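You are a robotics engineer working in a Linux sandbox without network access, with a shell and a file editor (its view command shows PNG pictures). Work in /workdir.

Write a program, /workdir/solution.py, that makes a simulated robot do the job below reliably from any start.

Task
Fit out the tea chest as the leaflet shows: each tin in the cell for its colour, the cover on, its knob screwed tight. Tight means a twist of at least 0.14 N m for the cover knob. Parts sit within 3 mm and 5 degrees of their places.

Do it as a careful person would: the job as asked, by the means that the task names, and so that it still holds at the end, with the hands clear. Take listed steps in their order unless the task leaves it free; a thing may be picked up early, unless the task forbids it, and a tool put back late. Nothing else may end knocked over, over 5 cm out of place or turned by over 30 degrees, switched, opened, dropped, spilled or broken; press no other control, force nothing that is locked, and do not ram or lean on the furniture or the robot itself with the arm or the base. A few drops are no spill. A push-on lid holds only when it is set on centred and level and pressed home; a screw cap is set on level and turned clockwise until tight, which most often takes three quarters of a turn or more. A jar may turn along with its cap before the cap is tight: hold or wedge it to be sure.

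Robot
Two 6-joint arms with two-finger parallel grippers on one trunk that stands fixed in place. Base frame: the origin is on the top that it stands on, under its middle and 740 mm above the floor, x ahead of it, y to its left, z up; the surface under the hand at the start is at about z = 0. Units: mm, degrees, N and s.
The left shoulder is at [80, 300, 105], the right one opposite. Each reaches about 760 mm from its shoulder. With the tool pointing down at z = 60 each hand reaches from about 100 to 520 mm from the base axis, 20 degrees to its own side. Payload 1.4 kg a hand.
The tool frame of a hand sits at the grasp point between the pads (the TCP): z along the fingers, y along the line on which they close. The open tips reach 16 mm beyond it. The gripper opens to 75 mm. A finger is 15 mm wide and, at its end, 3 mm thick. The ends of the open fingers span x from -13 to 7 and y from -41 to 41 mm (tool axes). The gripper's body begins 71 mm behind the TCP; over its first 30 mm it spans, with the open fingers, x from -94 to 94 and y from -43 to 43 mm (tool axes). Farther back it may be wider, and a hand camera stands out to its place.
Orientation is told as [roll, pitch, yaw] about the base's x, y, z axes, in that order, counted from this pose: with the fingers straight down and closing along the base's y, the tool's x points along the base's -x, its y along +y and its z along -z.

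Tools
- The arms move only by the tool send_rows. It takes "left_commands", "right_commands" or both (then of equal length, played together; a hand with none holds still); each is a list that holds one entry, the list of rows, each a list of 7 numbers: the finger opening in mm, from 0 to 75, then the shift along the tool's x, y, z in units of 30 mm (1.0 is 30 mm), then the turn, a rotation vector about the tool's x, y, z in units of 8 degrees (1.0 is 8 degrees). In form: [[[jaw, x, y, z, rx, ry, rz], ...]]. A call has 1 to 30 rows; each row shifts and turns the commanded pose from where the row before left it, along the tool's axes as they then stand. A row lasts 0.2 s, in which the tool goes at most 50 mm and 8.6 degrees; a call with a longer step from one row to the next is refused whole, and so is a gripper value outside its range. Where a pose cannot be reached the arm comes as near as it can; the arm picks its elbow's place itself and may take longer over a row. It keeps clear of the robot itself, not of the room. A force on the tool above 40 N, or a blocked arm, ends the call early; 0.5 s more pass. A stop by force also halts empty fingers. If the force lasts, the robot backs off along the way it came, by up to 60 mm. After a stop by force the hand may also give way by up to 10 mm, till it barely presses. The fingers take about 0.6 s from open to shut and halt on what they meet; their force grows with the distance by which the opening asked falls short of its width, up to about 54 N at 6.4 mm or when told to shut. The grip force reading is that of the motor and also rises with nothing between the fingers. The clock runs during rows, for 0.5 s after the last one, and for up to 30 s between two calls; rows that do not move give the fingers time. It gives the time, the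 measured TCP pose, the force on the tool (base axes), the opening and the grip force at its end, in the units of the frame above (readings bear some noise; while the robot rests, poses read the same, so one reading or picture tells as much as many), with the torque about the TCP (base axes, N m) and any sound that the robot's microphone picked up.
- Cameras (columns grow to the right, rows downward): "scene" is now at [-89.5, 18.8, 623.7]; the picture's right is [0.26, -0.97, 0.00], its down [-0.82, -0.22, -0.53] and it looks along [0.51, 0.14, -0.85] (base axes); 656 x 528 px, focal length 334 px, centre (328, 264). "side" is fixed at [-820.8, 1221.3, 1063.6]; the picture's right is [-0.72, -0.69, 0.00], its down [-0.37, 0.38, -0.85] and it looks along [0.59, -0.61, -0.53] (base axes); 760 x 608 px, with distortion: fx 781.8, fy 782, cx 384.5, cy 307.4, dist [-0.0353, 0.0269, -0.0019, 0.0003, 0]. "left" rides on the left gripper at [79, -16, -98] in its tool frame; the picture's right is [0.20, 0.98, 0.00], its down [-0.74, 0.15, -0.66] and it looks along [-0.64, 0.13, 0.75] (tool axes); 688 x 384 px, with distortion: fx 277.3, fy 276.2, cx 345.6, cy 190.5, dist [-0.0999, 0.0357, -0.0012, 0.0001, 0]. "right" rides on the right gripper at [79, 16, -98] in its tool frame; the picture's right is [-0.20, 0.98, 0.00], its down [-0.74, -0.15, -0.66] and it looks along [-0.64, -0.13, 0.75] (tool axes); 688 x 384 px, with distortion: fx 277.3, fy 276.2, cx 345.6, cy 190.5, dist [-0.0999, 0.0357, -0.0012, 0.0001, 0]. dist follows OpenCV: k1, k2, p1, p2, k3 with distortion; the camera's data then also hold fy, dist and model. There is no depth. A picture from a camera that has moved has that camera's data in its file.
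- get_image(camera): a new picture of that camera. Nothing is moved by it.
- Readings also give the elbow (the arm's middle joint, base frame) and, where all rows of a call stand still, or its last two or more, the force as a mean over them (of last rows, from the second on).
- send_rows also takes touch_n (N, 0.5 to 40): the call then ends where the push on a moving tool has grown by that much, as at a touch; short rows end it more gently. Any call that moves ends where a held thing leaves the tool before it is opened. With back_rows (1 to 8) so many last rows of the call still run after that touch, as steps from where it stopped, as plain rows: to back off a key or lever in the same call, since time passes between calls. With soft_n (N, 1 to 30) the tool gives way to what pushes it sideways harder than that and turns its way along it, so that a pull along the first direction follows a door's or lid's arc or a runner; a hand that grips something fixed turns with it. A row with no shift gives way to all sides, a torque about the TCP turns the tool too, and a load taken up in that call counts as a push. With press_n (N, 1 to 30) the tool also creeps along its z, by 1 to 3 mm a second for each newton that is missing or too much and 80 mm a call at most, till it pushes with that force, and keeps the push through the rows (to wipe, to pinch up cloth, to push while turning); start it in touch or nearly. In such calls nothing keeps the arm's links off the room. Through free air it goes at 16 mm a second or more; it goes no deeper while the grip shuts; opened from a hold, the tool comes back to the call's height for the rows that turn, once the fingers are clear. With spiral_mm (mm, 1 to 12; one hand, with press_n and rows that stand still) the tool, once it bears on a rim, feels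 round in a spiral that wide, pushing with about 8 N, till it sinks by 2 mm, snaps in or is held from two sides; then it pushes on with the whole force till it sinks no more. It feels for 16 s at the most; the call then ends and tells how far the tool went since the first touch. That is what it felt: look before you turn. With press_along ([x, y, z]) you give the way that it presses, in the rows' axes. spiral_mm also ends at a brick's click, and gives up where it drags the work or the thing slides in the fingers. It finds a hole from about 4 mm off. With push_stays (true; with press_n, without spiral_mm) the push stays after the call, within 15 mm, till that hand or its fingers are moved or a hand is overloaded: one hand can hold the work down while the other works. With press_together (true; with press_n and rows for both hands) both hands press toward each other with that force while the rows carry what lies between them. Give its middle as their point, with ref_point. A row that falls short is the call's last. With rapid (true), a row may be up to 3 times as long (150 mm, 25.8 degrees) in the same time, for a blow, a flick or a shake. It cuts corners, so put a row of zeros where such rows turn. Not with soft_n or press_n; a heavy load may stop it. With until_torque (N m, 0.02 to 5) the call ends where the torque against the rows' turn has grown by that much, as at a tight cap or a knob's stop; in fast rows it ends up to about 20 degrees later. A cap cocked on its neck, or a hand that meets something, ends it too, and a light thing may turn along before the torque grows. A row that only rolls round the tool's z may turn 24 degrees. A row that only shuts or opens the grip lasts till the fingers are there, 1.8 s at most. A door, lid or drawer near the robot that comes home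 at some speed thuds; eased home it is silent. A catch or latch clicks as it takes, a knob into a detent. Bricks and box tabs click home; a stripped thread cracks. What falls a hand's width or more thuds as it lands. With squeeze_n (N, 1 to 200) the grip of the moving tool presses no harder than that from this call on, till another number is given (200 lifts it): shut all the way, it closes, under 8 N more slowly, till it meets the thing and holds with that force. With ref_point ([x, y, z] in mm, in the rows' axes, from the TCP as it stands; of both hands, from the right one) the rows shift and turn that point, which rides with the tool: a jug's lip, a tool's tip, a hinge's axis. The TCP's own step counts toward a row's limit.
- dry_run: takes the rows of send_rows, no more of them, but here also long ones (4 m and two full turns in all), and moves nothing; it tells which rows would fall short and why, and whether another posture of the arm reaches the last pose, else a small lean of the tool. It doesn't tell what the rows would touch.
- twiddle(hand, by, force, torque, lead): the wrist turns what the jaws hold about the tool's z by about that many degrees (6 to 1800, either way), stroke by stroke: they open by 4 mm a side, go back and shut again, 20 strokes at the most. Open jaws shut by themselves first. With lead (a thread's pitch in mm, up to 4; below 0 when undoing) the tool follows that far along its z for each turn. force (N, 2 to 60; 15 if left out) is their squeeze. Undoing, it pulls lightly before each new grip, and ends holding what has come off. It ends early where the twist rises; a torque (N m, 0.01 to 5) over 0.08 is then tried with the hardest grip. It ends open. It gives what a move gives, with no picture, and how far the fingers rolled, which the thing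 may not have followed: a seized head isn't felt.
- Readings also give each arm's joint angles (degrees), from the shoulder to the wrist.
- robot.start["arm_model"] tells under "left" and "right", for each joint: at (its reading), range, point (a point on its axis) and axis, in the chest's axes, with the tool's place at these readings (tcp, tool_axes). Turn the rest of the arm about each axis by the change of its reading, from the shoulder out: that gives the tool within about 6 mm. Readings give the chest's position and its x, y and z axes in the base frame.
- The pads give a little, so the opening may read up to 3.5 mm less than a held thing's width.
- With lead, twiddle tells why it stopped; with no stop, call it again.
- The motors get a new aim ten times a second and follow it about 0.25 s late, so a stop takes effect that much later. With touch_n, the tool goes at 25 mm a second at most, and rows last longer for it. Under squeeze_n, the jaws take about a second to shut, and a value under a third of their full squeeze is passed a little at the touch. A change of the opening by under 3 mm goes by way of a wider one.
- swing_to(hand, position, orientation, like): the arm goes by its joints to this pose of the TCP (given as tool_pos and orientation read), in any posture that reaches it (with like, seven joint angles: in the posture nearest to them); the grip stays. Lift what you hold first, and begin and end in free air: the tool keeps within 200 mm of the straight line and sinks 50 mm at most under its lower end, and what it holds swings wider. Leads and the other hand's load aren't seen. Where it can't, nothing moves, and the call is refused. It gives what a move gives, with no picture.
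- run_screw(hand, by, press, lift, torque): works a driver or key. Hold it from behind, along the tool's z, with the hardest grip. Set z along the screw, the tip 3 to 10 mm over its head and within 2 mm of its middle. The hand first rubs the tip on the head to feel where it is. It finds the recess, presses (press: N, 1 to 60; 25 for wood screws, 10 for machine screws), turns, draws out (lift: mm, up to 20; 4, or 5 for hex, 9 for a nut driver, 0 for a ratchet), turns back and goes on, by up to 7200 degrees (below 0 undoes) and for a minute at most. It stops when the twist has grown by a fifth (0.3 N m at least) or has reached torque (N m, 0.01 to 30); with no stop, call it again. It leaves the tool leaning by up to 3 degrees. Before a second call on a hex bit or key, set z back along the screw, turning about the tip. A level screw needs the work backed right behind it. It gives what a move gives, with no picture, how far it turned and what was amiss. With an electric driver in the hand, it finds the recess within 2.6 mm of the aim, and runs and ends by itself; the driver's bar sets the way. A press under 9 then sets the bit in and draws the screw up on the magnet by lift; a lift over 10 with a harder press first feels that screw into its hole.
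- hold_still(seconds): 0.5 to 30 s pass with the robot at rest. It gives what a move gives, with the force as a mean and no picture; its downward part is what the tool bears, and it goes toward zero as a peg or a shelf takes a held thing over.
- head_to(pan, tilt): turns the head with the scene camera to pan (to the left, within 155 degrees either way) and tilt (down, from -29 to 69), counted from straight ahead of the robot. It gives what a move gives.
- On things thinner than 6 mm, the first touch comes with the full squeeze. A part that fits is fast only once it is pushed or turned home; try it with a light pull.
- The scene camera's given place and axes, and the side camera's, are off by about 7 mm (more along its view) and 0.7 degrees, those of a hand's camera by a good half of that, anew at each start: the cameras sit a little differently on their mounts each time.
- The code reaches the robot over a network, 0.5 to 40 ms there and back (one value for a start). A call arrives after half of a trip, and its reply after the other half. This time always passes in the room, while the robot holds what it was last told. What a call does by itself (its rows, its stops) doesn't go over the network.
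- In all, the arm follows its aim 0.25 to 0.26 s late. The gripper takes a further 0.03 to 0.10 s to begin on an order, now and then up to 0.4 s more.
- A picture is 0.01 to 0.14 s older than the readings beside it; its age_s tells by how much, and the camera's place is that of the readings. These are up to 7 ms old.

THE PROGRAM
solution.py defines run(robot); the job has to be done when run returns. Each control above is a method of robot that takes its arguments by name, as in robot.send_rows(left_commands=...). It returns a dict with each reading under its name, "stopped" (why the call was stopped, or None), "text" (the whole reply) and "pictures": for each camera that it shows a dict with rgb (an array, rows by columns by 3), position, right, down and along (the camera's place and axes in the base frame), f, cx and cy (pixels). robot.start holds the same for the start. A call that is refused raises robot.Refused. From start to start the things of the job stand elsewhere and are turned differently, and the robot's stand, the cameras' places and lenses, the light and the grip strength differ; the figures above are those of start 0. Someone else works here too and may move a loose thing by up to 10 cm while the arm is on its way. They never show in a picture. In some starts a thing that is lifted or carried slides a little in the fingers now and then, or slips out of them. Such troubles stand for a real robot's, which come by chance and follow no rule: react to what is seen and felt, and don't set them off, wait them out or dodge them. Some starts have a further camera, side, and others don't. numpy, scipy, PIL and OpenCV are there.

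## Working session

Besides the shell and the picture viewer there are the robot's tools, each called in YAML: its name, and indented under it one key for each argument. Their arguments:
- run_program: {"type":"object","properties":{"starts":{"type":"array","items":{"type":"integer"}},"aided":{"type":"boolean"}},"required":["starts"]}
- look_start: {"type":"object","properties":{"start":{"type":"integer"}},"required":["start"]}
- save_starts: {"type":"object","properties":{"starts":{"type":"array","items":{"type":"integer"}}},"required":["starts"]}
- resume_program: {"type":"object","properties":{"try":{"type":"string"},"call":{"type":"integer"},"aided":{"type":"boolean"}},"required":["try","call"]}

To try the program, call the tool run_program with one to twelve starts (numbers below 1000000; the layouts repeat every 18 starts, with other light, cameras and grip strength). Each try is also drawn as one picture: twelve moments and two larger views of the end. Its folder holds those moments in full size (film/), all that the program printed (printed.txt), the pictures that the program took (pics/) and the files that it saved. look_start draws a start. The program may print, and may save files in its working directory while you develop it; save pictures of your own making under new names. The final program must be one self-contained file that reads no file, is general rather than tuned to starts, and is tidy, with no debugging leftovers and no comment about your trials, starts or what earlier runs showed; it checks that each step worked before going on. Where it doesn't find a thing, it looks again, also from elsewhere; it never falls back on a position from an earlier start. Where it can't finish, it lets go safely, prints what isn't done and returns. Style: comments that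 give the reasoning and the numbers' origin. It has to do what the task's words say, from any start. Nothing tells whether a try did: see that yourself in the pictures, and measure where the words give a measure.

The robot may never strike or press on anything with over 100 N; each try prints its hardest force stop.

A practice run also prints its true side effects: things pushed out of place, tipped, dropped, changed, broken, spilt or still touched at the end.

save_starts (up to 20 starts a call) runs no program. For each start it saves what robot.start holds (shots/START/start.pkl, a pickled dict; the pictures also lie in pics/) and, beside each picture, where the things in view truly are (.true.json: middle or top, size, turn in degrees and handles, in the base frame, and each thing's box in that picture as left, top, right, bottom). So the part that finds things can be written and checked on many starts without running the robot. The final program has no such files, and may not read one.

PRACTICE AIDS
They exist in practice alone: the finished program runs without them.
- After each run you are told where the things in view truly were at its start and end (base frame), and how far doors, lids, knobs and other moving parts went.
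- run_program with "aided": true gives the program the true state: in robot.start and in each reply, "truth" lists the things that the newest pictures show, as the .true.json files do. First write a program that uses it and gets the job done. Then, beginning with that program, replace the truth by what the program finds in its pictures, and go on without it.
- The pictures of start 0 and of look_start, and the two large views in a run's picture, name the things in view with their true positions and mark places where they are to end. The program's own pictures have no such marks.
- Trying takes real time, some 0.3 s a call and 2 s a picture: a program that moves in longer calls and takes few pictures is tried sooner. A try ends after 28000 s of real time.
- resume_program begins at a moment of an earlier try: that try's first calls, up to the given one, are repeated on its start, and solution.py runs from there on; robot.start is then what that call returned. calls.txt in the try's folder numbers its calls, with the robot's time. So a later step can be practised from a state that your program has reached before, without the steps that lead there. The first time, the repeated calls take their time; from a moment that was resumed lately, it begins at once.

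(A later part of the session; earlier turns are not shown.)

```bash
cd /workdir; mkdir -p tmp; cat > tmp/sheet.py <<'E'
import cv2,sys,numpy as np
def sheet(files,out,cols=3,scale=1.0,labels=None):
    ims=[cv2.imread(f) if isinstance(f,str) else f for f in files]
    ims=[cv2.resize(i,None,fx=scale,fy=scale,interpolation=cv2.INTER_AREA if scale<1 else cv2.INTER_CUBIC) for i in ims]
    h=max(i.shape[0] for i in ims);w=max(i.shape[1] for i in ims)
    rows=(len(ims)+cols-1)//cols
    S=np.zeros((rows*h,cols*w,3),np.uint8)
    for k,i in enumerate(ims):
        S[k//cols*h:k//cols*h+i.shape[0],k%cols*w:k%cols*w+i.shape[1]]=i
        t=labels[k] if labels else (files[k][-34:] if isinstance(files[k],str) else str(k))
        cv2.putText(S,t,(k%cols*w+4,k//cols*h+14),0,0.45,(0,255,255),1)
    cv2.imwrite(out,S)
if __name__=='__main__':
    sheet(sys.argv[4:],sys.argv[1],int(sys.argv[2]),float(sys.argv[3]))
E
python3 tmp/sheet.py tmp/a.png 3 1 shots/{0,1,2,3,4,5}/pics/000_scene.png
python3 tmp/sheet.py tmp/b.png 3 1 shots/{6,7,8,9,10,11}/pics/000_scene.png
python3 tmp/sheet.py tmp/c.png 3 1 shots/{12,13,14,15,16,17}/pics/000_scene.png
python3 -c "
import json,pickle
for s in range(18):
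    d=json.load(open('shots/%d/pics/000_scene.true.json'%s))
    st=pickle.load(open('shots/%d/start.pkl'%s,'rb'))
    print(s,st['left_tool_pos'],st['right_tool_pos'],st['chest position'],st['head pan, tilt'],list(st['pictures']))
    print('   ','; '.join('%s %s y%d t%d'%(t['name'].replace(' tea tin',''),[int(v) for v in t['centre']],t['yaw'],t['tilt'])+(' '+str([int(v) for v in t['size']]) if 'tin' not in t['name'] or 'mint' in t['name'] else '') for t in d['things']))
"
```

```text
0 [397.2, 296.3, 122.9] [393.1, -295.8, 125.9] [0.1, -0.2, 105.0] [14.9, 58.2] ['scene', 'right', 'left', 'side']
    long divider [478, 215, 27] y-90 t0 [227, 4, 38]; short divider [248, 515, 27] y-90 t0 [115, 4, 38]; short divider [293, 515, 27] y-90 t0 [115, 4, 38]; short divider [338, 515, 27] y-90 t0 [115, 4, 38]; breakfast [126, 46, 35] y77 t0; ginger [184, 146, 39] y102 t14; lemon [103, -155, 35] y-39 t0; mint [367, 40, 43] y157 t0 [48, 48, 70]; jasmine [443, -28, 43] y-178 t0; earl grey [246, -280, 35] y57 t0; berry [294, -55, 43] y-80 t0; assam [206, 0, 43] y179 t0; chest cover [443, 507, 56] y-90 t0 [247, 135, 95]; cover knob [119, 503, 16] y-10 t0 [30, 30, 32]; tea chest [338, 215, 33] y-90 t0 [256, 144, 50]; prep board [363, 215, 11] y-90 t0 [860, 320, 22]
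1 [221.9, 508.4, 116.9] [397.3, -295.6, 126.7] [-0.0, -0.1, 105.1] [5.0, 49.9] ['scene', 'right', 'left', 'side']
    long divider [478, 115, 27] y-90 t0 [227, 4, 38]; short divider [248, 415, 27] y-90 t0 [115, 4, 38]; short divider [293, 415, 27] y-90 t0 [115, 4, 38]; short divider [338, 415, 27] y-90 t0 [115, 4, 38]; breakfast [450, -247, 43] y13 t0; ginger [185, 255, 40] y-68 t15; lemon [364, -136, 43] y100 t0; mint [182, -133, 39] y-102 t13 [48, 48, 70]; jasmine [150, -319, 24] y-82 t90; earl grey [364, -377, 35] y-32 t0; berry [286, -241, 43] y87 t0; assam [620, -171, 35] y86 t0; chest cover [443, 407, 56] y-90 t0 [247, 135, 95]; cover knob [218, 53, 24] y63 t0 [30, 30, 32]; sugar pot lid [255, 867, 15] y-90 t0 [58, 58, 29]; sugar pot [155, 867, 26] y-125 t0 [58, 58, 52]
2 [397.1, 295.9, 107.0] [161.2, -542.2, 124.8] [0.1, -0.1, 105.0] [-25.9, 62.8] ['scene', 'right', 'left', 'side']
    long divider [478, -185, 27] y-90 t0 [227, 4, 38]; short divider [248, 115, 27] y-90 t0 [115, 4, 38]; short divider [293, 115, 27] y-90 t0 [115, 4, 38]; short divider [338, 115, 27] y-90 t0 [115, 4, 38]; breakfast [427, -544, 43] y105 t0; ginger [215, -332, 43] y-119 t0; lemon [153, -605, 24] y88 t90; mint [315, -571, 43] y118 t0 [48, 48, 70]; jasmine [515, -482, 43] y-5 t0; earl grey [155, -512, 24] y89 t90; berry [257, -413, 43] y38 t0; assam [415, -453, 43] y-27 t0; chest cover [443, 107, 56] y-90 t0 [247, 135, 95]; cover knob [86, -91, 16] y54 t0 [30, 30, 32]; sugar pot lid [255, 567, 15] y-90 t0 [58, 58, 29]; sugar pot [155, 567, 26] y-125 t0 [58, 58, 52]
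3 [396.9, 295.4, 120.8] [396.7, -296.1, 124.2] [-0.1, 0.0, 105.0] [15.7, 52.5] ['scene', 'right', 'left', 'side']
    long divider [478, 215, 27] y-90 t0 [227, 4, 38]; short divider [248, 515, 27] y-90 t0 [115, 4, 38]; short divider [293, 515, 27] y-90 t0 [115, 4, 38]; short divider [338, 515, 27] y-90 t0 [115, 4, 38]; breakfast [337, -200, 43] y-178 t0; ginger [336, -12, 43] y73 t0; lemon [216, -55, 43] y54 t0; mint [310, -106, 43] y-126 t0 [48, 48, 70]; jasmine [138, 28, 35] y-27 t0; earl grey [482, 15, 43] y-95 t0; berry [518, -138, 43] y101 t0; assam [171, 272, 35] y-84 t0; chest cover [449, 578, 56] y105 t0 [247, 135, 95]; cover knob [352, 387, 24] y136 t0 [30, 30, 32]; tea chest [338, 215, 33] y-90 t0 [256, 144, 50]; prep board [363, 215, 11] y-90 t0 [860, 320, 22]
4 [393.4, 295.8, 121.6] [396.6, -295.8, 124.2] [-0.0, -0.1, 105.0] [-3.1, 57.4] ['scene', 'right', 'left', 'side']
    long divider [478, 15, 27] y-90 t0 [227, 4, 38]; short divider [248, 315, 27] y-90 t0 [115, 4, 38]; short divider [293, 315, 27] y-90 t0 [115, 4, 38]; short divider [338, 315, 27] y-90 t0 [115, 4, 38]; breakfast [252, -454, 35] y116 t0; ginger [248, -205, 43] y-147 t0; lemon [262, -359, 43] y-37 t0; mint [73, -116, 35] y-175 t0 [48, 48, 70]; jasmine [174, -160, 35] y-28 t0; earl grey [491, -151, 43] y75 t0; berry [466, -349, 43] y16 t0; assam [353, -267, 43] y-106 t0; chest cover [443, 307, 56] y-90 t0 [247, 135, 95]; cover knob [159, -116, 16] y15 t0 [30, 30, 32]; prep board [363, 15, 11] y-90 t0 [860, 320, 22]; tea chest [338, 15, 33] y-90 t0 [256, 144, 50]
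5 [396.8, 295.2, 127.4] [397.1, -295.4, 127.0] [-0.0, -0.1, 105.0] [-2.2, 57.2] ['scene', 'right', 'left', 'side']
    long divider [478, 15, 27] y-90 t0 [227, 4, 38]; short divider [248, 315, 27] y-90 t0 [115, 4, 38]; short divider [293, 315, 27] y-90 t0 [115, 4, 38]; short divider [338, 315, 27] y-90 t0 [115, 4, 38]; breakfast [372, -159, 43] y-110 t0; ginger [211, -121, 43] y80 t0; lemon [116, -191, 35] y-79 t0; mint [256, -260, 43] y-163 t0 [48, 48, 70]; jasmine [268, -469, 24] y-176 t90; earl grey [481, -293, 43] y93 t0; berry [156, -290, 35] y-123 t0; assam [453, -366, 43] y-68 t0; chest cover [519, 369, 56] y-35 t0 [247, 135, 95]; cover knob [132, 262, 16] y150 t180 [30, 30, 32]; prep board [363, 15, 11] y-90 t0 [860, 320, 22]; tea chest [338, 15, 33] y-90 t0 [256, 144, 50]
6 [205.6, 520.7, 120.9] [397.7, -295.5, 124.3] [-0.0, 0.1, 104.9] [5.4, 62.4] ['scene', 'right', 'left', 'side']
    long divider [478, 115, 27] y-90 t0 [227, 4, 38]; short divider [248, 415, 27] y-90 t0 [115, 4, 38]; short divider [293, 415, 27] y-90 t0 [115, 4, 38]; short divider [338, 415, 27] y-90 t0 [115, 4, 38]; breakfast [522, -164, 43] y-96 t0; ginger [229, -236, 43] y23 t0; lemon [131, -139, 35] y176 t0; mint [181, -23, 39] y118 t12 [48, 48, 70]; jasmine [420, -113, 43] y-119 t0; earl grey [257, -341, 39] y-58 t11; berry [392, -341, 35] y85 t0; assam [457, -238, 43] y57 t0; chest cover [478, 471, 54] y-93 t3 [247, 135, 95]; cover knob [324, 515, 24] y24 t0 [30, 30, 32]; sugar pot [155, 867, 26] y-125 t0 [58, 58, 52]; sugar pot lid [255, 867, 15] y-90 t0 [58, 58, 29]
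7 [397.0, 295.2, 122.8] [396.8, -295.6, 126.2] [-0.2, -0.2, 105.0] [-2.6, 60.1] ['scene', 'right', 'left', 'side']
    long divider [478, 15, 27] y-90 t0 [227, 4, 38]; short divider [248, 315, 27] y-90 t0 [115, 4, 38]; short divider [293, 315, 27] y-90 t0 [115, 4, 38]; short divider [338, 315, 27] y-90 t0 [115, 4, 38]; breakfast [353, -386, 43] y114 t0; ginger [374, -164, 43] y45 t0; lemon [299, -180, 43] y180 t0; mint [454, -171, 43] y18 t0 [48, 48, 70]; jasmine [454, -336, 43] y-77 t0; earl grey [179, -145, 39] y60 t12; berry [65, -70, 35] y5 t0; assam [138, -377, 35] y40 t0; chest cover [443, 307, 56] y-90 t0 [247, 135, 95]; cover knob [115, 28, 16] y-32 t0 [30, 30, 32]; prep board [363, 15, 11] y-90 t0 [860, 320, 22]; tea chest [338, 15, 33] y-90 t0 [256, 144, 50]
8 [396.3, 296.0, 131.4] [232.1, -503.1, 127.5] [-0.2, 0.2, 105.0] [-9.3, 54.6] ['scene', 'right', 'left', 'side']
    long divider [478, -85, 27] y-90 t0 [227, 4, 38]; short divider [248, 215, 27] y-90 t0 [115, 4, 38]; short divider [293, 215, 27] y-90 t0 [115, 4, 38]; short divider [338, 215, 27] y-90 t0 [115, 4, 38]; breakfast [156, -296, 35] y164 t0; ginger [461, -277, 43] y-85 t0; lemon [352, -374, 43] y-53 t0; mint [368, -567, 24] y-180 t90 [48, 48, 70]; jasmine [182, -94, 39] y-121 t13; earl grey [567, -400, 24] y-93 t90; berry [445, -487, 43] y173 t0; assam [122, -195, 35] y104 t0; chest cover [534, 248, 55] y4 t3 [247, 135, 95]; cover knob [205, 108, 24] y-156 t0 [30, 30, 32]; prep board [363, -85, 11] y-90 t0 [860, 320, 22]; tea chest [338, -85, 33] y-90 t0 [256, 144, 50]
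9 [397.2, 295.7, 125.0] [396.4, -295.9, 124.2] [-0.2, 0.0, 104.9] [-9.6, 56.3] ['scene', 'right', 'left', 'side']
    long divider [478, -85, 27] y-90 t0 [227, 4, 38]; short divider [248, 215, 27] y-90 t0 [115, 4, 38]; short divider [293, 215, 27] y-90 t0 [115, 4, 38]; short divider [338, 215, 27] y-90 t0 [115, 4, 38]; breakfast [368, -411, 43] y14 t0; ginger [211, -111, 43] y-103 t0; lemon [244, -284, 43] y93 t0; mint [340, -331, 43] y-88 t0 [48, 48, 70]; jasmine [260, -555, 35] y55 t0; earl grey [448, -280, 43] y-80 t0; berry [231, -476, 43] y-88 t0; assam [127, -141, 35] y-95 t0; chest cover [462, 291, 56] y72 t0 [247, 135, 95]; cover knob [251, 314, 24] y123 t0 [30, 30, 32]; tea chest [338, -85, 33] y-90 t0 [256, 144, 50]; prep board [363, -85, 11] y-90 t0 [860, 320, 22]
10 [392.2, 295.4, 122.4] [396.9, -295.6, 124.3] [0.0, -0.1, 104.9] [-2.7, 56.1] ['scene', 'right', 'left', 'side']
    long divider [478, 15, 27] y-90 t0 [227, 4, 38]; short divider [248, 315, 27] y-90 t0 [115, 4, 38]; short divider [293, 315, 27] y-90 t0 [115, 4, 38]; short divider [338, 315, 27] y-90 t0 [115, 4, 38]; breakfast [306, -356, 43] y-157 t0; ginger [356, -274, 43] y51 t0; lemon [550, -278, 39] y-61 t11; mint [384, -493, 35] y-85 t0 [48, 48, 70]; jasmine [478, -195, 43] y-142 t0; earl grey [470, -280, 43] y8 t0; berry [131, -67, 35] y-58 t0; assam [428, -345, 43] y1 t0; chest cover [443, 307, 56] y-90 t0 [247, 135, 95]; cover knob [191, 229, 16] y148 t0 [30, 30, 32]; prep board [363, 15, 11] y-90 t0 [860, 320, 22]; tea chest [338, 15, 33] y-90 t0 [256, 144, 50]
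11 [398.2, 295.9, 112.8] [397.3, -294.6, 123.7] [-0.1, 0.1, 105.0] [-7.6, 61.1] ['scene', 'right', 'left', 'side']
    long divider [478, -35, 27] y-90 t0 [227, 4, 38]; short divider [248, 265, 27] y-90 t0 [115, 4, 38]; short divider [293, 265, 27] y-90 t0 [115, 4, 38]; short divider [338, 265, 27] y-90 t0 [115, 4, 38]; breakfast [436, -403, 43] y99 t0; ginger [466, -267, 43] y15 t0; lemon [210, -82, 43] y-35 t0; mint [61, -138, 35] y56 t0 [48, 48, 70]; jasmine [154, -163, 24] y93 t90; earl grey [376, -227, 43] y-45 t0; berry [340, -402, 43] y152 t0; assam [207, -482, 40] y13 t15; chest cover [458, 318, 56] y-89 t0 [247, 135, 95]; cover knob [231, 138, 24] y-34 t0 [30, 30, 32]; tea chest [338, -35, 33] y-90 t0 [256, 144, 50]; prep board [363, -35, 11] y-90 t0 [860, 320, 22]
12 [397.3, 295.1, 123.6] [398.7, -296.2, 124.3] [0.1, 0.1, 105.2] [4.5, 55.7] ['scene', 'right', 'left', 'side']
    long divider [478, 65, 27] y-90 t0 [227, 4, 38]; short divider [248, 365, 27] y-90 t0 [115, 4, 38]; short divider [293, 365, 27] y-90 t0 [115, 4, 38]; short divider [338, 365, 27] y-90 t0 [115, 4, 38]; breakfast [435, -279, 43] y-1 t0; ginger [269, -341, 43] y85 t0; lemon [571, -242, 35] y4 t0; mint [244, -254, 43] y-50 t0 [48, 48, 70]; jasmine [452, -426, 35] y-120 t0; earl grey [480, -92, 43] y13 t0; berry [353, -329, 43] y143 t0; assam [404, -133, 43] y117 t0; chest cover [443, 357, 56] y-90 t0 [247, 135, 95]; cover knob [131, 3, 16] y-151 t0 [30, 30, 32]; prep board [363, 65, 11] y-90 t0 [860, 320, 22]; tea chest [338, 65, 33] y-90 t0 [256, 144, 50]
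13 [187.2, 529.1, 121.3] [397.3, -296.1, 124.4] [0.0, 0.1, 105.0] [17.3, 52.6] ['scene', 'right', 'left', 'side']
    long divider [478, 115, 27] y-90 t0 [227, 4, 38]; short divider [248, 415, 27] y-90 t0 [115, 4, 38]; short divider [293, 415, 27] y-90 t0 [115, 4, 38]; short divider [338, 415, 27] y-90 t0 [115, 4, 38]; breakfast [135, -193, 35] y17 t0; ginger [110, 88, 35] y-83 t0; lemon [465, -216, 43] y75 t0; mint [482, -59, 43] y134 t0 [48, 48, 70]; jasmine [180, -24, 39] y177 t12; earl grey [102, -1, 35] y3 t0; berry [548, -141, 39] y54 t11; assam [429, -141, 43] y170 t0; chest cover [514, 479, 55] y43 t3 [247, 135, 95]; cover knob [174, 60, 16] y-8 t0 [30, 30, 32]; sugar pot [155, 867, 26] y-125 t0 [58, 58, 52]; sugar pot lid [255, 867, 15] y-90 t0 [58, 58, 29]
14 [396.9, 295.7, 127.2] [392.3, -295.7, 126.3] [0.1, -0.1, 105.2] [0.0, 54.4] ['scene', 'right', 'left', 'side']
    long divider [478, 15, 27] y-90 t0 [227, 4, 38]; short divider [248, 315, 27] y-90 t0 [115, 4, 38]; short divider [293, 315, 27] y-90 t0 [115, 4, 38]; short divider [338, 315, 27] y-90 t0 [115, 4, 38]; breakfast [329, -492, 35] y65 t0; ginger [183, -285, 39] y-166 t13; lemon [543, -273, 39] y-152 t13; mint [270, -303, 43] y112 t0 [48, 48, 70]; jasmine [365, -241, 43] y116 t0; earl grey [451, -346, 43] y18 t0; berry [278, -210, 43] y-9 t0; assam [163, -177, 35] y-180 t0; chest cover [468, 403, 56] y108 t0 [247, 135, 95]; cover knob [238, 218, 24] y115 t0 [30, 30, 32]; prep board [363, 15, 11] y-90 t0 [860, 320, 22]; tea chest [338, 15, 33] y-90 t0 [256, 144, 50]
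15 [397.2, 295.5, 127.1] [398.6, -295.8, 124.2] [0.0, -0.1, 105.1] [-1.7, 60.0] ['scene', 'right', 'left', 'side']
    long divider [478, 15, 27] y-90 t0 [227, 4, 38]; short divider [248, 315, 27] y-90 t0 [115, 4, 38]; short divider [293, 315, 27] y-90 t0 [115, 4, 38]; short divider [338, 315, 27] y-90 t0 [115, 4, 38]; breakfast [75, -139, 35] y-180 t0; ginger [153, -11, 24] y90 t90; lemon [316, -262, 43] y159 t0; mint [418, -462, 24] y177 t90 [48, 48, 70]; jasmine [140, -123, 35] y95 t0; earl grey [477, -163, 43] y168 t0; berry [513, -289, 43] y177 t0; assam [263, -164, 43] y73 t0; chest cover [443, 307, 56] y-90 t0 [247, 135, 95]; cover knob [210, 109, 24] y-69 t0 [30, 30, 32]; prep board [363, 15, 11] y-90 t0 [860, 320, 22]; tea chest [338, 15, 33] y-90 t0 [256, 144, 50]
16 [206.9, 518.5, 116.0] [397.8, -295.6, 123.5] [0.2, -0.0, 105.1] [4.5, 56.8] ['scene', 'right', 'left', 'side']
    long divider [478, 115, 27] y-90 t0 [227, 4, 38]; short divider [248, 415, 27] y-90 t0 [115, 4, 38]; short divider [293, 415, 27] y-90 t0 [115, 4, 38]; short divider [338, 415, 27] y-90 t0 [115, 4, 38]; breakfast [243, -367, 35] y-14 t0; ginger [91, -100, 35] y4 t0; lemon [357, -150, 43] y20 t0; mint [185, -125, 40] y-101 t15 [48, 48, 70]; jasmine [379, -265, 43] y-89 t0; earl grey [261, -241, 43] y-46 t0; berry [150, -4, 24] y84 t90; assam [341, -379, 35] y-171 t0; chest cover [502, 444, 56] y161 t0 [247, 135, 95]; cover knob [75, 143, 16] y21 t0 [30, 30, 32]; sugar pot [155, 867, 26] y-125 t0 [58, 58, 52]; sugar pot lid [255, 867, 15] y-90 t0 [58, 58, 29]
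17 [397.3, 296.0, 123.9] [398.8, -295.6, 124.5] [-0.1, -0.2, 105.1] [-6.0, 56.5] ['scene', 'right', 'left', 'side']
    long divider [478, 15, 27] y-90 t0 [227, 4, 38]; short divider [248, 315, 27] y-90 t0 [115, 4, 38]; short divider [293, 315, 27] y-90 t0 [115, 4, 38]; short divider [338, 315, 27] y-90 t0 [115, 4, 38]; breakfast [177, -313, 39] y-112 t11; ginger [266, -327, 43] y31 t0; lemon [347, -356, 43] y-157 t0; mint [332, -480, 35] y-134 t0 [48, 48, 70]; jasmine [128, -89, 35] y-46 t0; earl grey [440, -200, 43] y-95 t0; berry [213, -438, 39] y82 t12; assam [482, -277, 43] y177 t0; chest cover [500, 340, 56] y-177 t0 [247, 135, 95]; cover knob [414, 211, 24] y64 t0 [30, 30, 32]; prep board [363, 15, 11] y-90 t0 [860, 320, 22]; tea chest [338, 15, 33] y-90 t0 [256, 144, 50]
```

View /workdir/tmp/a.png

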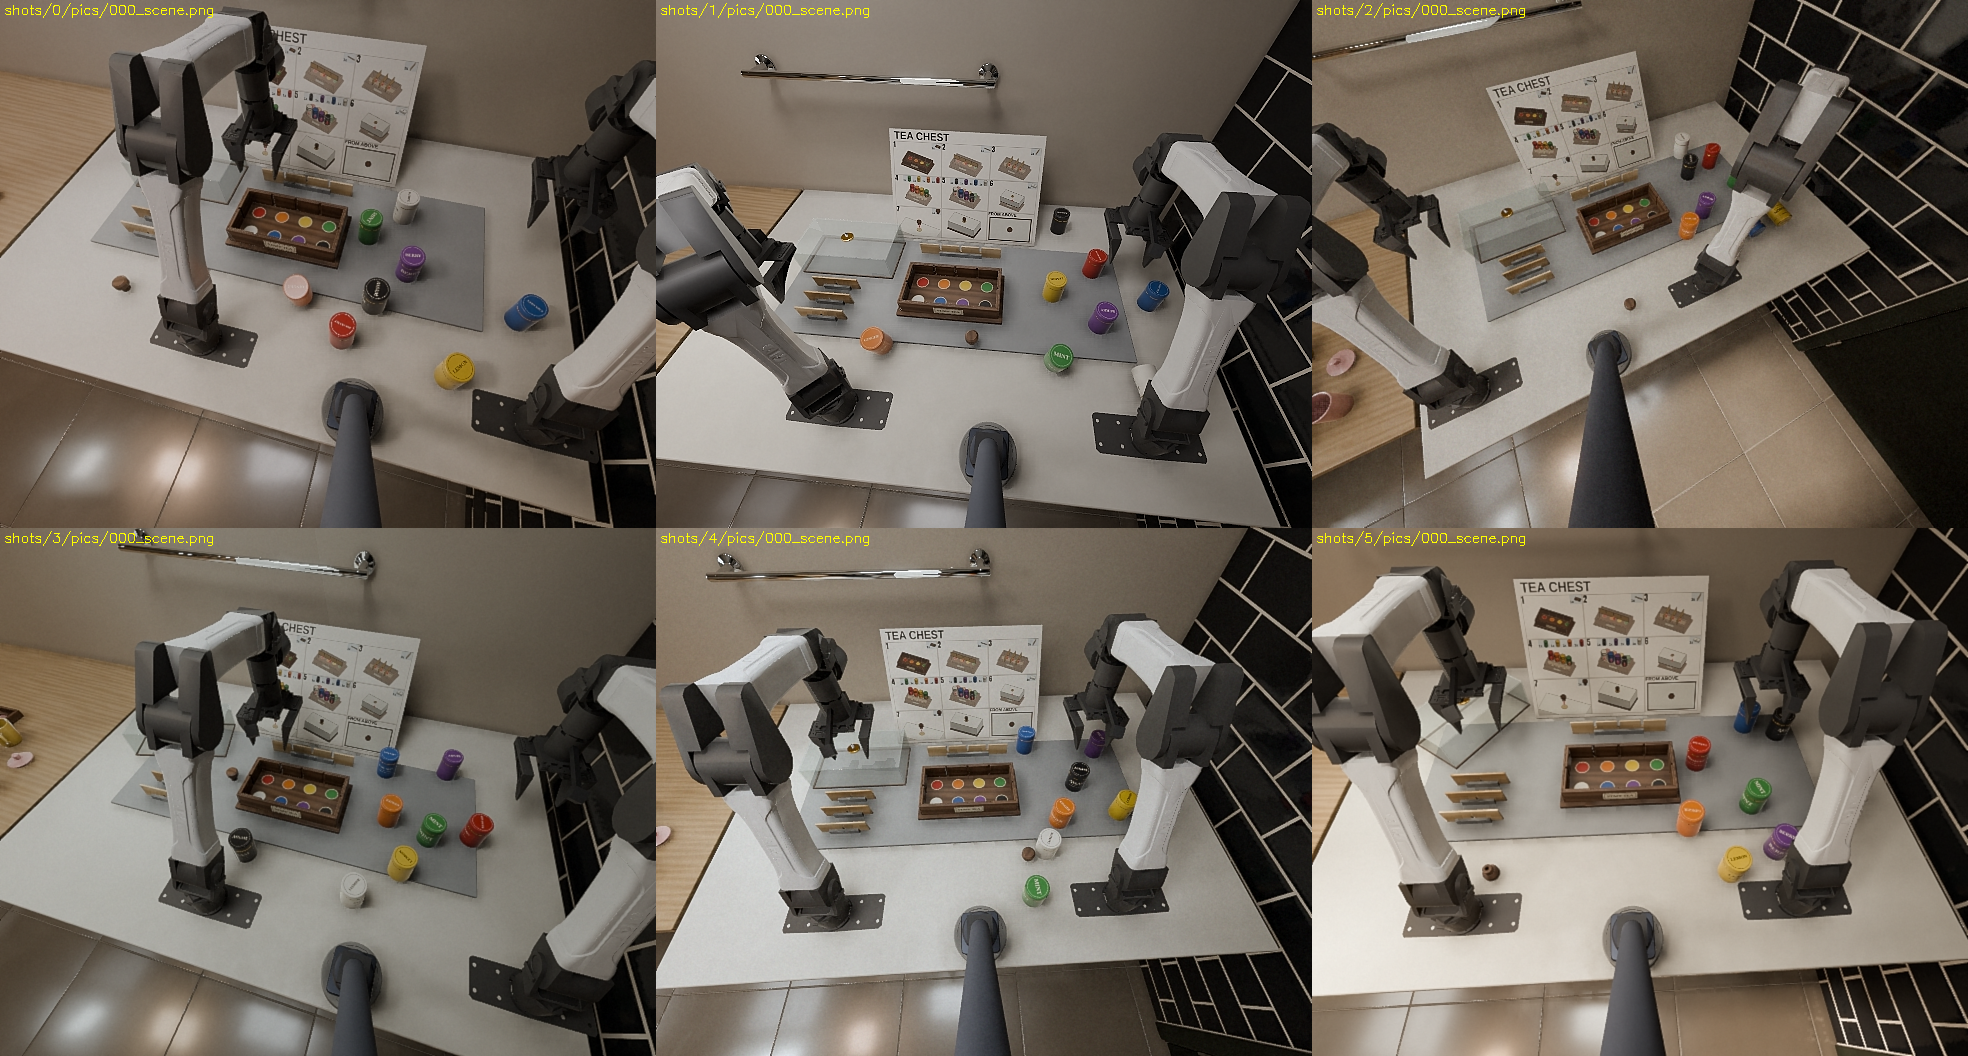

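View /workdir/tmp/b.png

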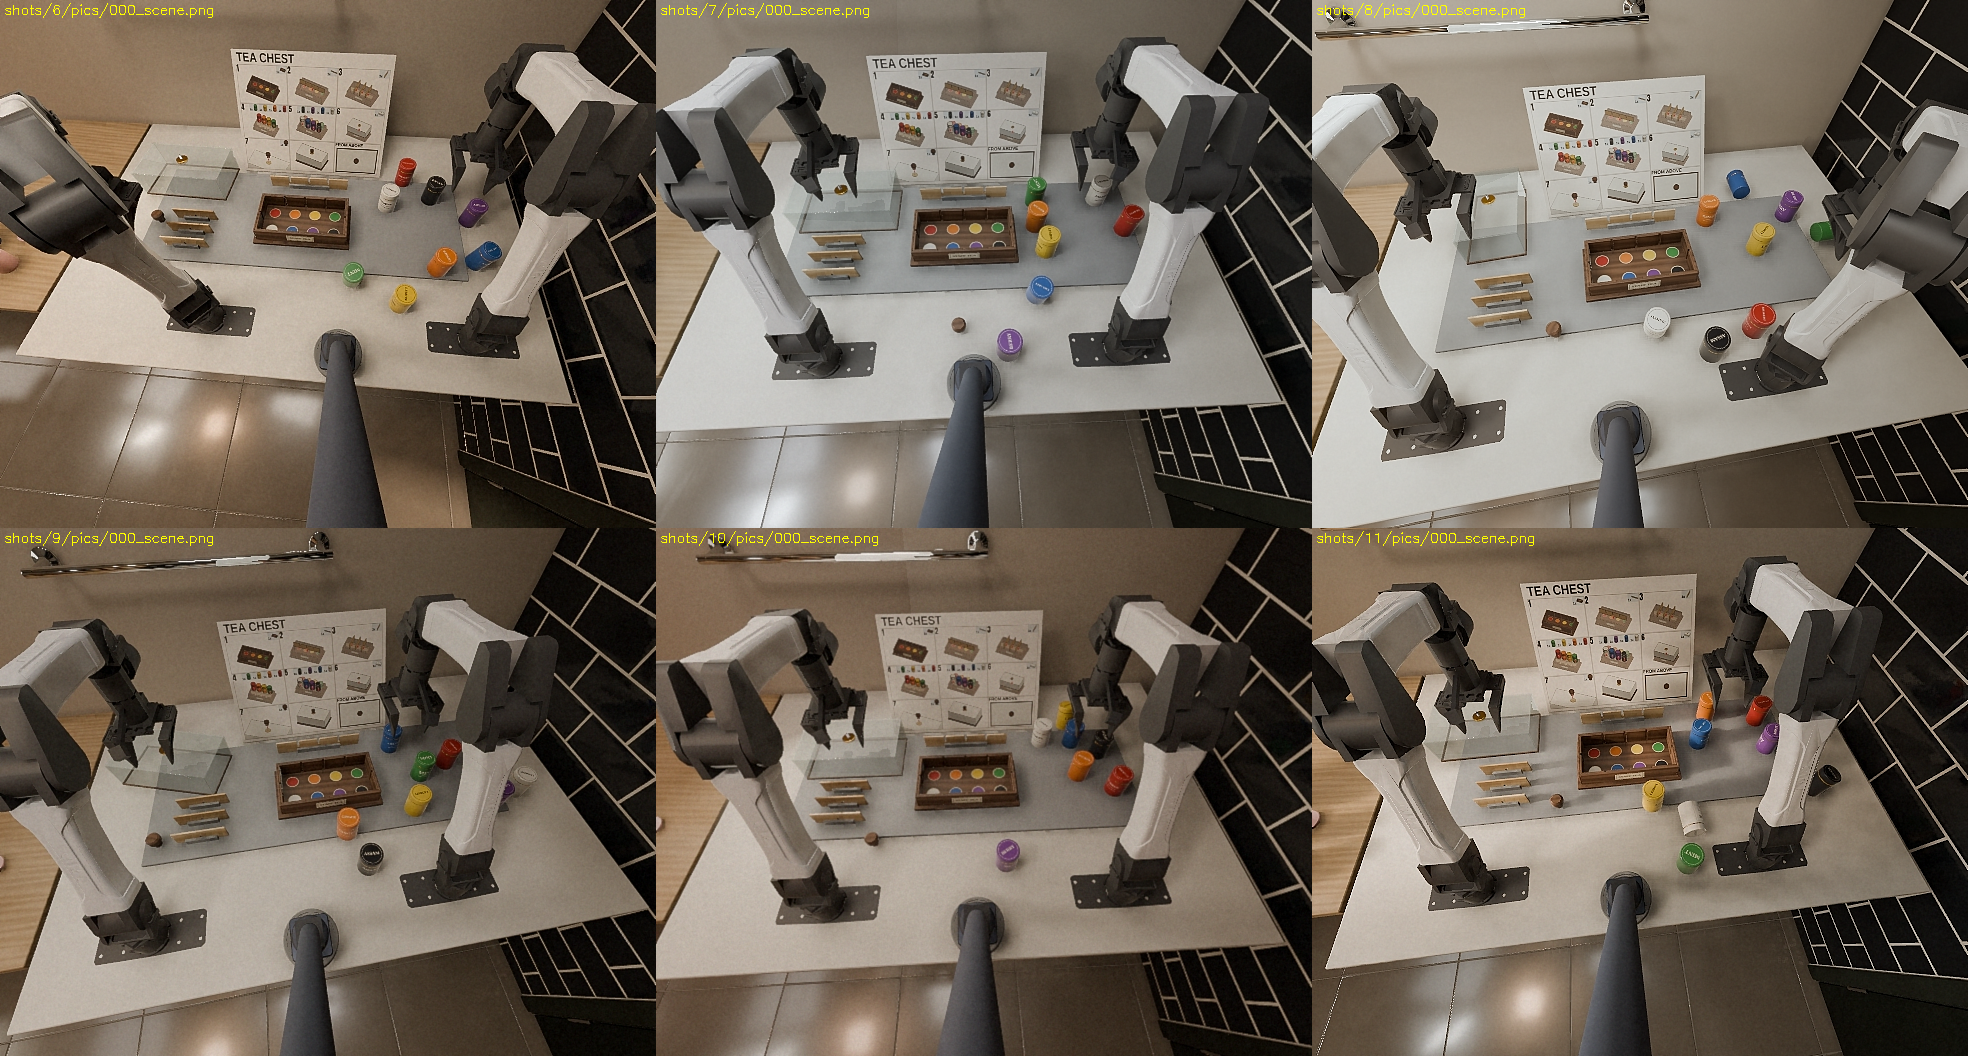

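View /workdir/tmp/c.png

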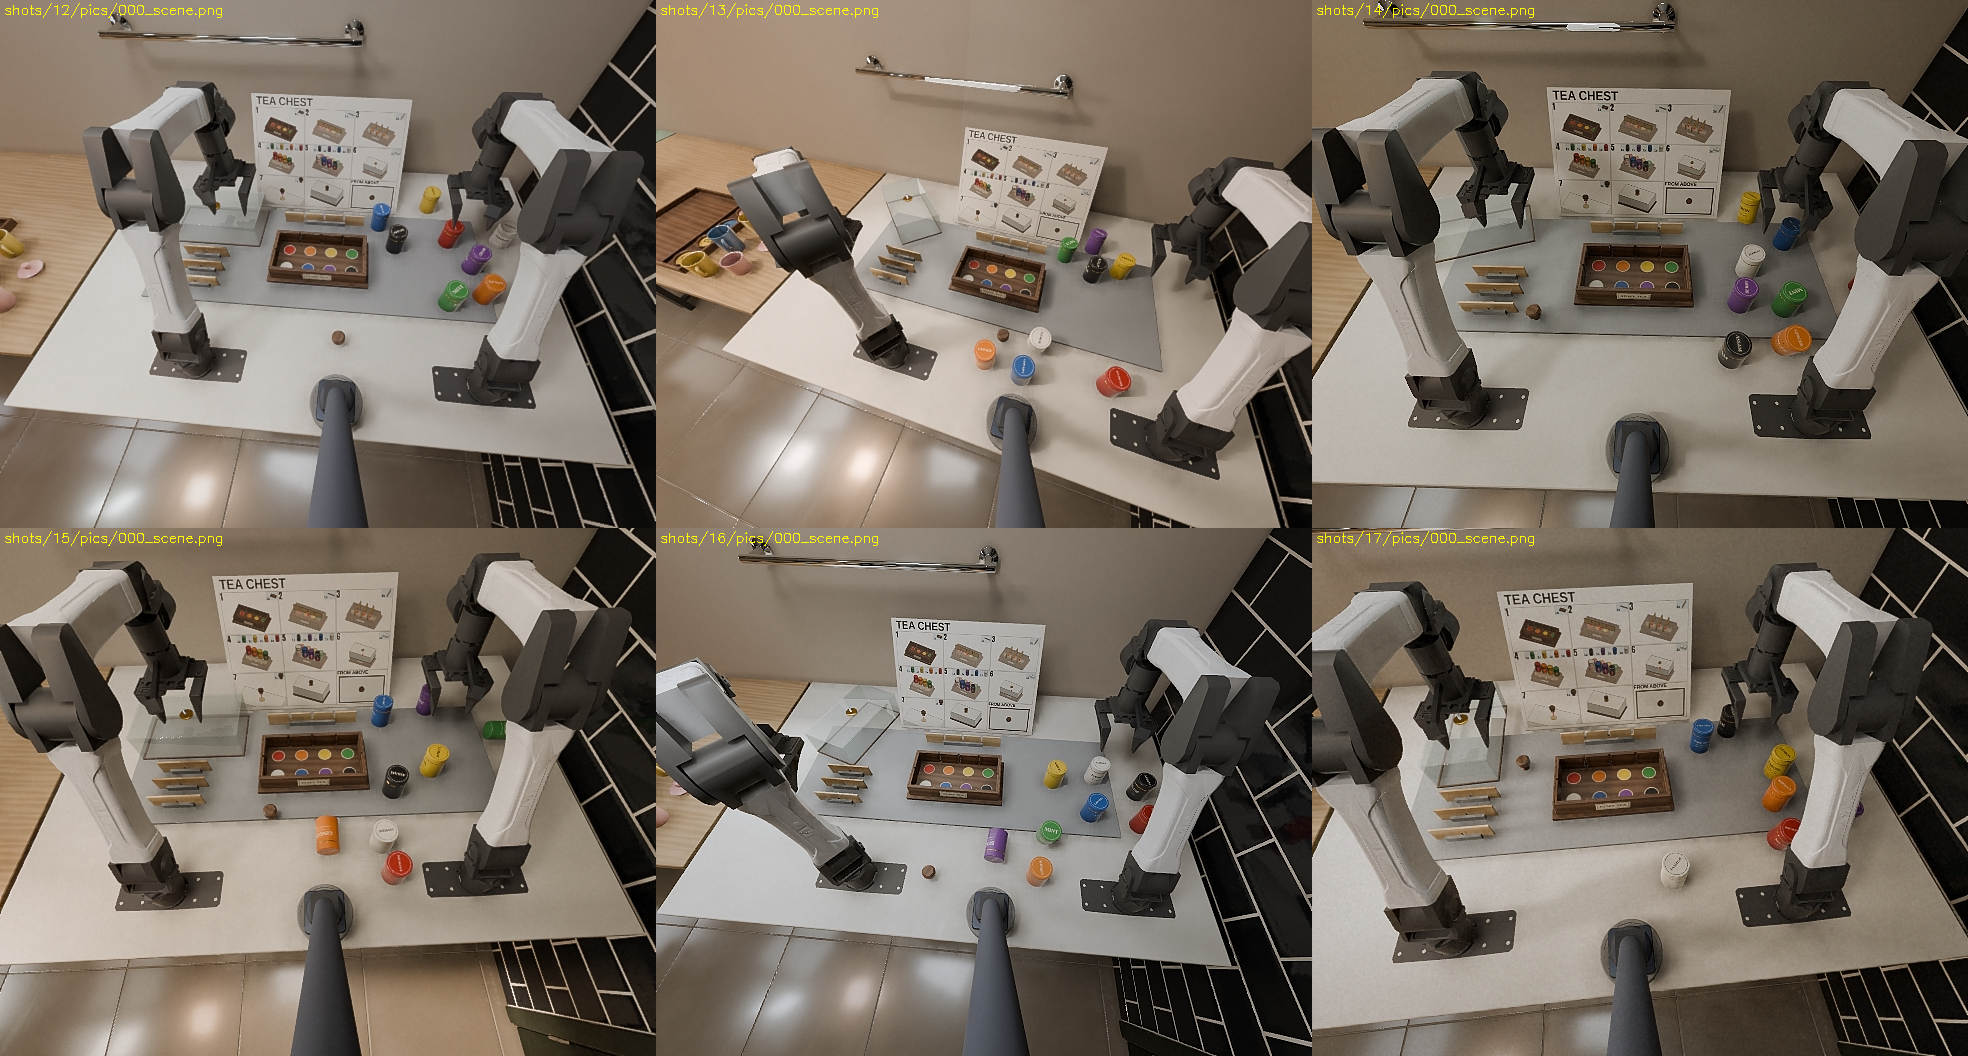

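```bash
cd /workdir; mkdir -p src; cat > tmp/kin.py <<'E'
import pickle,numpy as np
from scipy.spatial.transform import Rotation as Ro
np.set_printoptions(precision=2,suppress=True,linewidth=160)
for s in (0,1,2,5):
  st=pickle.load(open('shots/%d/start.pkl'%s,'rb'))
  for h in ('left','right'):
    m=st['arm_model'][h]
    q=np.array([0,0,0,90,0,90,0.])
    T=np.eye(4);pts=[];axs=[]
    for i in range(7):
        a=np.array(m['axis'][i]);p=np.array(m['point'][i])
        if i==2: continue
        a/=np.linalg.norm(a)
        pts.append(T[:3,:3]@p+T[:3,3]);axs.append(T[:3,:3]@a)
        R=Ro.from_rotvec(a*np.radians(q[i]-m['at'][i])).as_matrix()
        M=np.eye(4);M[:3,:3]=R;M[:3,3]=p-R@p
        T=T@M
    print(s,h,np.array(pts).ravel(),T[:3,:3]@m['tcp']+T[:3,3])
    if s==0: print(np.array(axs).ravel(), (T[:3,:3]@np.array(m['tool_axes']).T).T.ravel())
E
python3 tmp/kin.py
```

```text
0 left [ 60.   300.   -40.9   80.   299.95   0.    79.99 299.98 264.02 325.03 299.97 324.05 399.03 299.96 363.54 434.33 300.05 324.03] [565.37 300.02 280.02]
[ 0.  0. -1. -0.  1.  0. -0.  1.  0. -0.  1.  0.  0.  0.  1. -1.  0.  0.] [-0.  0. -1.  0.  1. -0.  1. -0. -0.]
0 right [  60.   -300.    -40.9    80.   -299.96    0.     80.06 -299.96  264.01  325.02 -299.98  324.06  399.07 -299.98  363.59  434.37 -300.02  324.02] [ 565.34 -300.01  280.02]
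[ 0.  0.  1.  0.  1.  0.  0.  1. -0.  0.  1. -0. -0. -0. -1.  1. -0. -0.] [-0.  0. -1.  0.  1.  0.  1. -0. -0.]
1 left [ 60.   300.   -40.9   80.01 300.03   0.    79.98 299.99 264.04 324.92 300.   324.08 398.91 300.07 363.66 434.22 300.03 324.11] [565.23 300.05 280.1 ]
1 right [  60.   -300.    -40.9    80.   -299.98   -0.     79.96 -299.97  264.04  324.94 -300.01  324.01  398.86 -299.96  363.54  434.24 -300.04  324.09] [ 565.16 -300.04  280.04]
2 left [ 60.   300.   -40.9   80.   299.96  -0.    79.97 300.03 264.04 325.05 300.01 324.   399.04 300.02 363.4  434.36 300.01 323.99] [565.3  299.98 279.91]
2 right [  60.   -300.    -40.9    80.01 -300.      0.     79.98 -299.96  264.03  324.97 -299.98  323.99  399.01 -300.03  363.48  434.28 -300.04  323.97] [ 565.3  -300.04  279.98]
5 left [ 60.   300.   -40.9   80.   299.98  -0.    80.03 299.97 264.02 325.05 300.   324.02 399.1  300.05 363.49 434.36 300.01 324.01] [565.34 299.99 279.94]
5 right [  60.   -300.    -40.9    80.   -299.97    0.     79.94 -299.94  264.06  324.92 -300.03  324.05  399.   -300.08  363.57  434.23 -300.    324.07] [ 565.28 -300.    280.11]
```

```bash
cd /workdir; cat > tmp/k0.py <<'E'
import numpy as np
from scipy.spatial.transform import Rotation as Ro
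def rot(a,d):
    v=np.zeros(3);v['xyz'.index(a)]=np.radians(d);return Ro.from_rotvec(v).as_matrix()
DOWN=np.diag([-1.,1,-1])
TOOL0=np.array([[0,0,1.],[0,1,0],[-1,0,0]])
LO=np.array([-148,-88,2,-88,2,-118.]);HI=np.array([173,118,175,88,178,118.])
def ik(hand,p,R):
    s=1 if hand=='left' else -1
    W=np.array(p)-R@[44,0,166.3]-[60,300*s,105]
    phi=np.degrees(np.arctan2(W[1],W[0]))
    M=rot('z',-phi)@R@TOOL0.T
    pit,yw,rl=Ro.from_matrix(M).as_euler('YZX',degrees=True)
    r=np.hypot(W[0],W[1])-20-74*np.cos(np.radians(pit));z=W[2]+74*np.sin(np.radians(pit))
    L2=np.hypot(245,60);d=np.hypot(r,z)
    c=(d*d-264**2-L2**2)/(2*264*L2)
    if abs(c)>1: return None
    b=np.arccos(c)
    q2=np.degrees(np.arctan2(r,z)-np.arctan2(L2*np.sin(b),264+L2*np.cos(b)))
    q4=np.degrees(b+np.arctan2(60,245))
    return np.array([-s*phi,q2,q4,pit-q2-q4+90,yw+90,-s*rl])
def margin(q): return -99 if q is None else min((q-LO).min(),(HI-q).min())
if __name__=='__main__':
    print(ik('left',[397.2,296.3,122.9],Ro.from_euler('xyz',[-.3,.3,.1],degrees=True).as_matrix()@DOWN))
    print(ik('right',[393.1,-295.8,125.9],Ro.from_euler('xyz',[.4,1.7,-.1],degrees=True).as_matrix()@DOWN))
    for tilt in (-30,0,10,20,45,70,90):
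      for yaw in (0,90):
        print('tilt out',tilt,'yaw',yaw,end=': ')
        for z in (25,60,100,130,160,190,220,260):
            ok=[r for r in range(-100,800,5) if margin(ik('left',[60+r,300,z],rot('y',-tilt)@rot('z',yaw)@DOWN))>0]
            print('z%d'%z,(ok[0],ok[-1]) if ok else None,end=' ')
        print()
E
python3 tmp/k0.py
```

```text
[ 0.41253058 24.83776263 74.74346516 80.71607665 89.69732845  0.5125307 ]
[ 0.4429918  25.3089665  73.64771865 82.73944942 90.41609034  0.54276712]
tilt out -30 yaw 0: z25 (-85, 285) z60 (-40, 245) z100 (60, 145) z130 None z160 None z190 None z220 None z260 None 
tilt out -30 yaw 90: z25 (-100, 300) z60 (-100, 240) z100 (-100, -90) z130 (-100, -100) z160 None z190 None z220 None z260 None 
tilt out 0 yaw 0: z25 (-15, 460) z60 (5, 440) z100 (35, 410) z130 (70, 375) z160 (125, 320) z190 None z220 None z260 None 
tilt out 0 yaw 90: z25 (-70, 505) z60 (-70, 485) z100 (-70, 450) z130 (105, 415) z160 (160, 365) z190 None z220 None z260 None 
tilt out 10 yaw 0: z25 (0, 505) z60 (15, 490) z100 (35, 470) z130 (60, 445) z160 (90, 415) z190 (135, 370) z220 None z260 None 
tilt out 10 yaw 90: z25 (-40, 550) z60 (-40, 535) z100 (65, 515) z130 (90, 495) z160 (120, 465) z190 (160, 425) z220 (245, 345) z260 None 
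tilt out 20 yaw 0: z25 (20, 550) z60 (20, 535) z100 (35, 520) z130 (50, 500) z160 (70, 480) z190 (100, 455) z220 (135, 415) z260 (255, 295) 
tilt out 20 yaw 90: z25 (-10, 595) z60 (55, 580) z100 (75, 565) z130 (90, 550) z160 (105, 530) z190 (125, 505) z220 (160, 475) z260 (230, 400) 
tilt out 45 yaw 0: z25 (125, 660) z60 (105, 650) z100 (90, 635) z130 (90, 620) z160 (90, 605) z190 (90, 585) z220 (90, 565) z260 (90, 530) 
tilt out 45 yaw 90: z25 (50, 695) z60 (105, 685) z100 (120, 675) z130 (125, 665) z160 (130, 650) z190 (135, 635) z220 (140, 615) z260 (150, 585) 
tilt out 70 yaw 0: z25 (305, 745) z60 (265, 740) z100 (195, 730) z130 (180, 725) z160 (155, 715) z190 (145, 700) z220 (145, 685) z260 (145, 665) 
tilt out 70 yaw 90: z25 (90, 760) z60 (90, 755) z100 (150, 750) z130 (155, 745) z160 (160, 740) z190 (160, 730) z220 (160, 720) z260 (165, 700) 
tilt out 90 yaw 0: z25 (495, 775) z60 (435, 775) z100 (340, 775) z130 (310, 770) z160 (235, 765) z190 (220, 760) z220 (200, 750) z260 (170, 735) 
tilt out 90 yaw 90: z25 (100, 765) z60 (100, 770) z100 (100, 770) z130 (340, 770) z160 (320, 770) z190 (225, 765) z220 (210, 760) z260 (170, 750) 
```

```bash
cd /workdir; cat tmp/k0.py | sed '/^if __name__/,$d' > tmp/base0.py; cat >> tmp/base0.py <<'E'
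import pickle,time
np.set_printoptions(precision=1,suppress=True,linewidth=160)
class Bot:
    def __init__(s,robot):
        s.r=robot;s.last=robot.start;s.cmd={h:s.pose(h) for h in('left','right')};s.jaw={'left':75,'right':75};s.n=0
    def pose(s,h):
        return np.array(s.last[h+'_tool_pos']),Ro.from_euler('xyz',s.last[h+'_orientation'],degrees=True).as_matrix()@DOWN
    def go(s,h,p,R,step=40,**kw):
        p0,R0=s.cmd[h];p=np.array(p,float)
        rv=Ro.from_matrix(R0.T@R).as_rotvec(degrees=True)
        n=int(max(np.linalg.norm(p-p0)/step,np.linalg.norm(rv)/8))+1
        rows=[];Rk=R0
        for k in range(n):
            rows.append([s.jaw[h],*(Rk.T@(p-p0)/n/30),*(rv/n/8)]);Rk=Rk@Ro.from_rotvec(rv/n,degrees=True).as_matrix()
        rows=[[float(v) for v in r] for r in rows]
        for k in range(0,n,30):
            s.last=s.r.send_rows(**{h+'_commands':[rows[k:k+30]]},**kw)
        s.cmd[h]=(p,R)
        pm,Rm=s.pose(h)
        print(h,'to',p,'m%.0f'%margin(ik(h,p,R)),'err',pm-p,Ro.from_matrix(Rm@R.T).as_rotvec(degrees=True),'F',s.last[h+'_ft_force'],s.last['stopped'],s.last['clock'],list(s.last.get('pictures',{})))
    def pic(s,c):
        r=s.r.get_image(camera=c)
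        pickle.dump(dict(r=r,last={k:v for k,v in s.last.items() if k!='pictures'}),open('p%02d_%s.pkl'%(s.n,c),'wb'));s.n+=1
        return r
def cam_aim(h,pos,target,up=(0,0,1)):
    # tool pose that puts the camera at pos, looking at target
    sg=1 if h=='left' else -1
    C=np.array([[.2*sg,.98,0],[-.74,.15*sg,-.66],[-.64,.13*sg,.75]]).T
    u,_,v=np.linalg.svd(C);C=u@v
    a=np.array(target,float)-pos;a/=np.linalg.norm(a)
    d=np.array(up,float);d-=a*(a@d);d/=np.linalg.norm(d)
    R=np.array([np.cross(d,a),d,a]).T@C.T
    return np.array(pos)-R@[79,-16*sg,-98],R
E
cat tmp/base0.py > solution.py; cat >> solution.py <<'E'
def run(robot):
    b=Bot(robot)
    print([m for m in dir(robot) if not m.startswith('_')])
    for i in range(3):
        b.go('left',*b.cmd['left'])
    print(b.last['text']); print(list(b.last))
    b.go('left',[380,296,170],rot('y',-10)@DOWN)
    b.go('right',[330,-330,200],rot('y',-20)@DOWN)
    b.go('left',*cam_aim('left',[340,40,260],[590,15,150]))
    r=b.pic('left');print(r['text'],list(r))
    for y,z in((110,220),(-30,220),(110,130),(-10,130),(110,60),(-10,60)):
        b.go('left',*cam_aim('left',[395+z*.25,y+50,z+80],[560+z*.25,y,z]))
        b.pic('left')
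    b.go('left',[338,15,150],rot('x',-20)@DOWN)
    b.pic('left')
    b.go('left',[338,15,100],rot('x',-10)@DOWN)
    b.pic('left')
    b.go('left',[338,15,100],rot('z',-90)@DOWN)
    b.pic('left')
    b.pic('scene')
    b.go('left',[260,315,110],DOWN)
    b.pic('left')
    b.go('left',[240,315,75],DOWN)
    b.pic('left')
    b.go('left',[300,315,150],DOWN)
    b.go('left',[430,307,135],rot('y',-15)@DOWN)
    b.pic('left')
E
```

```text
(no output)
```

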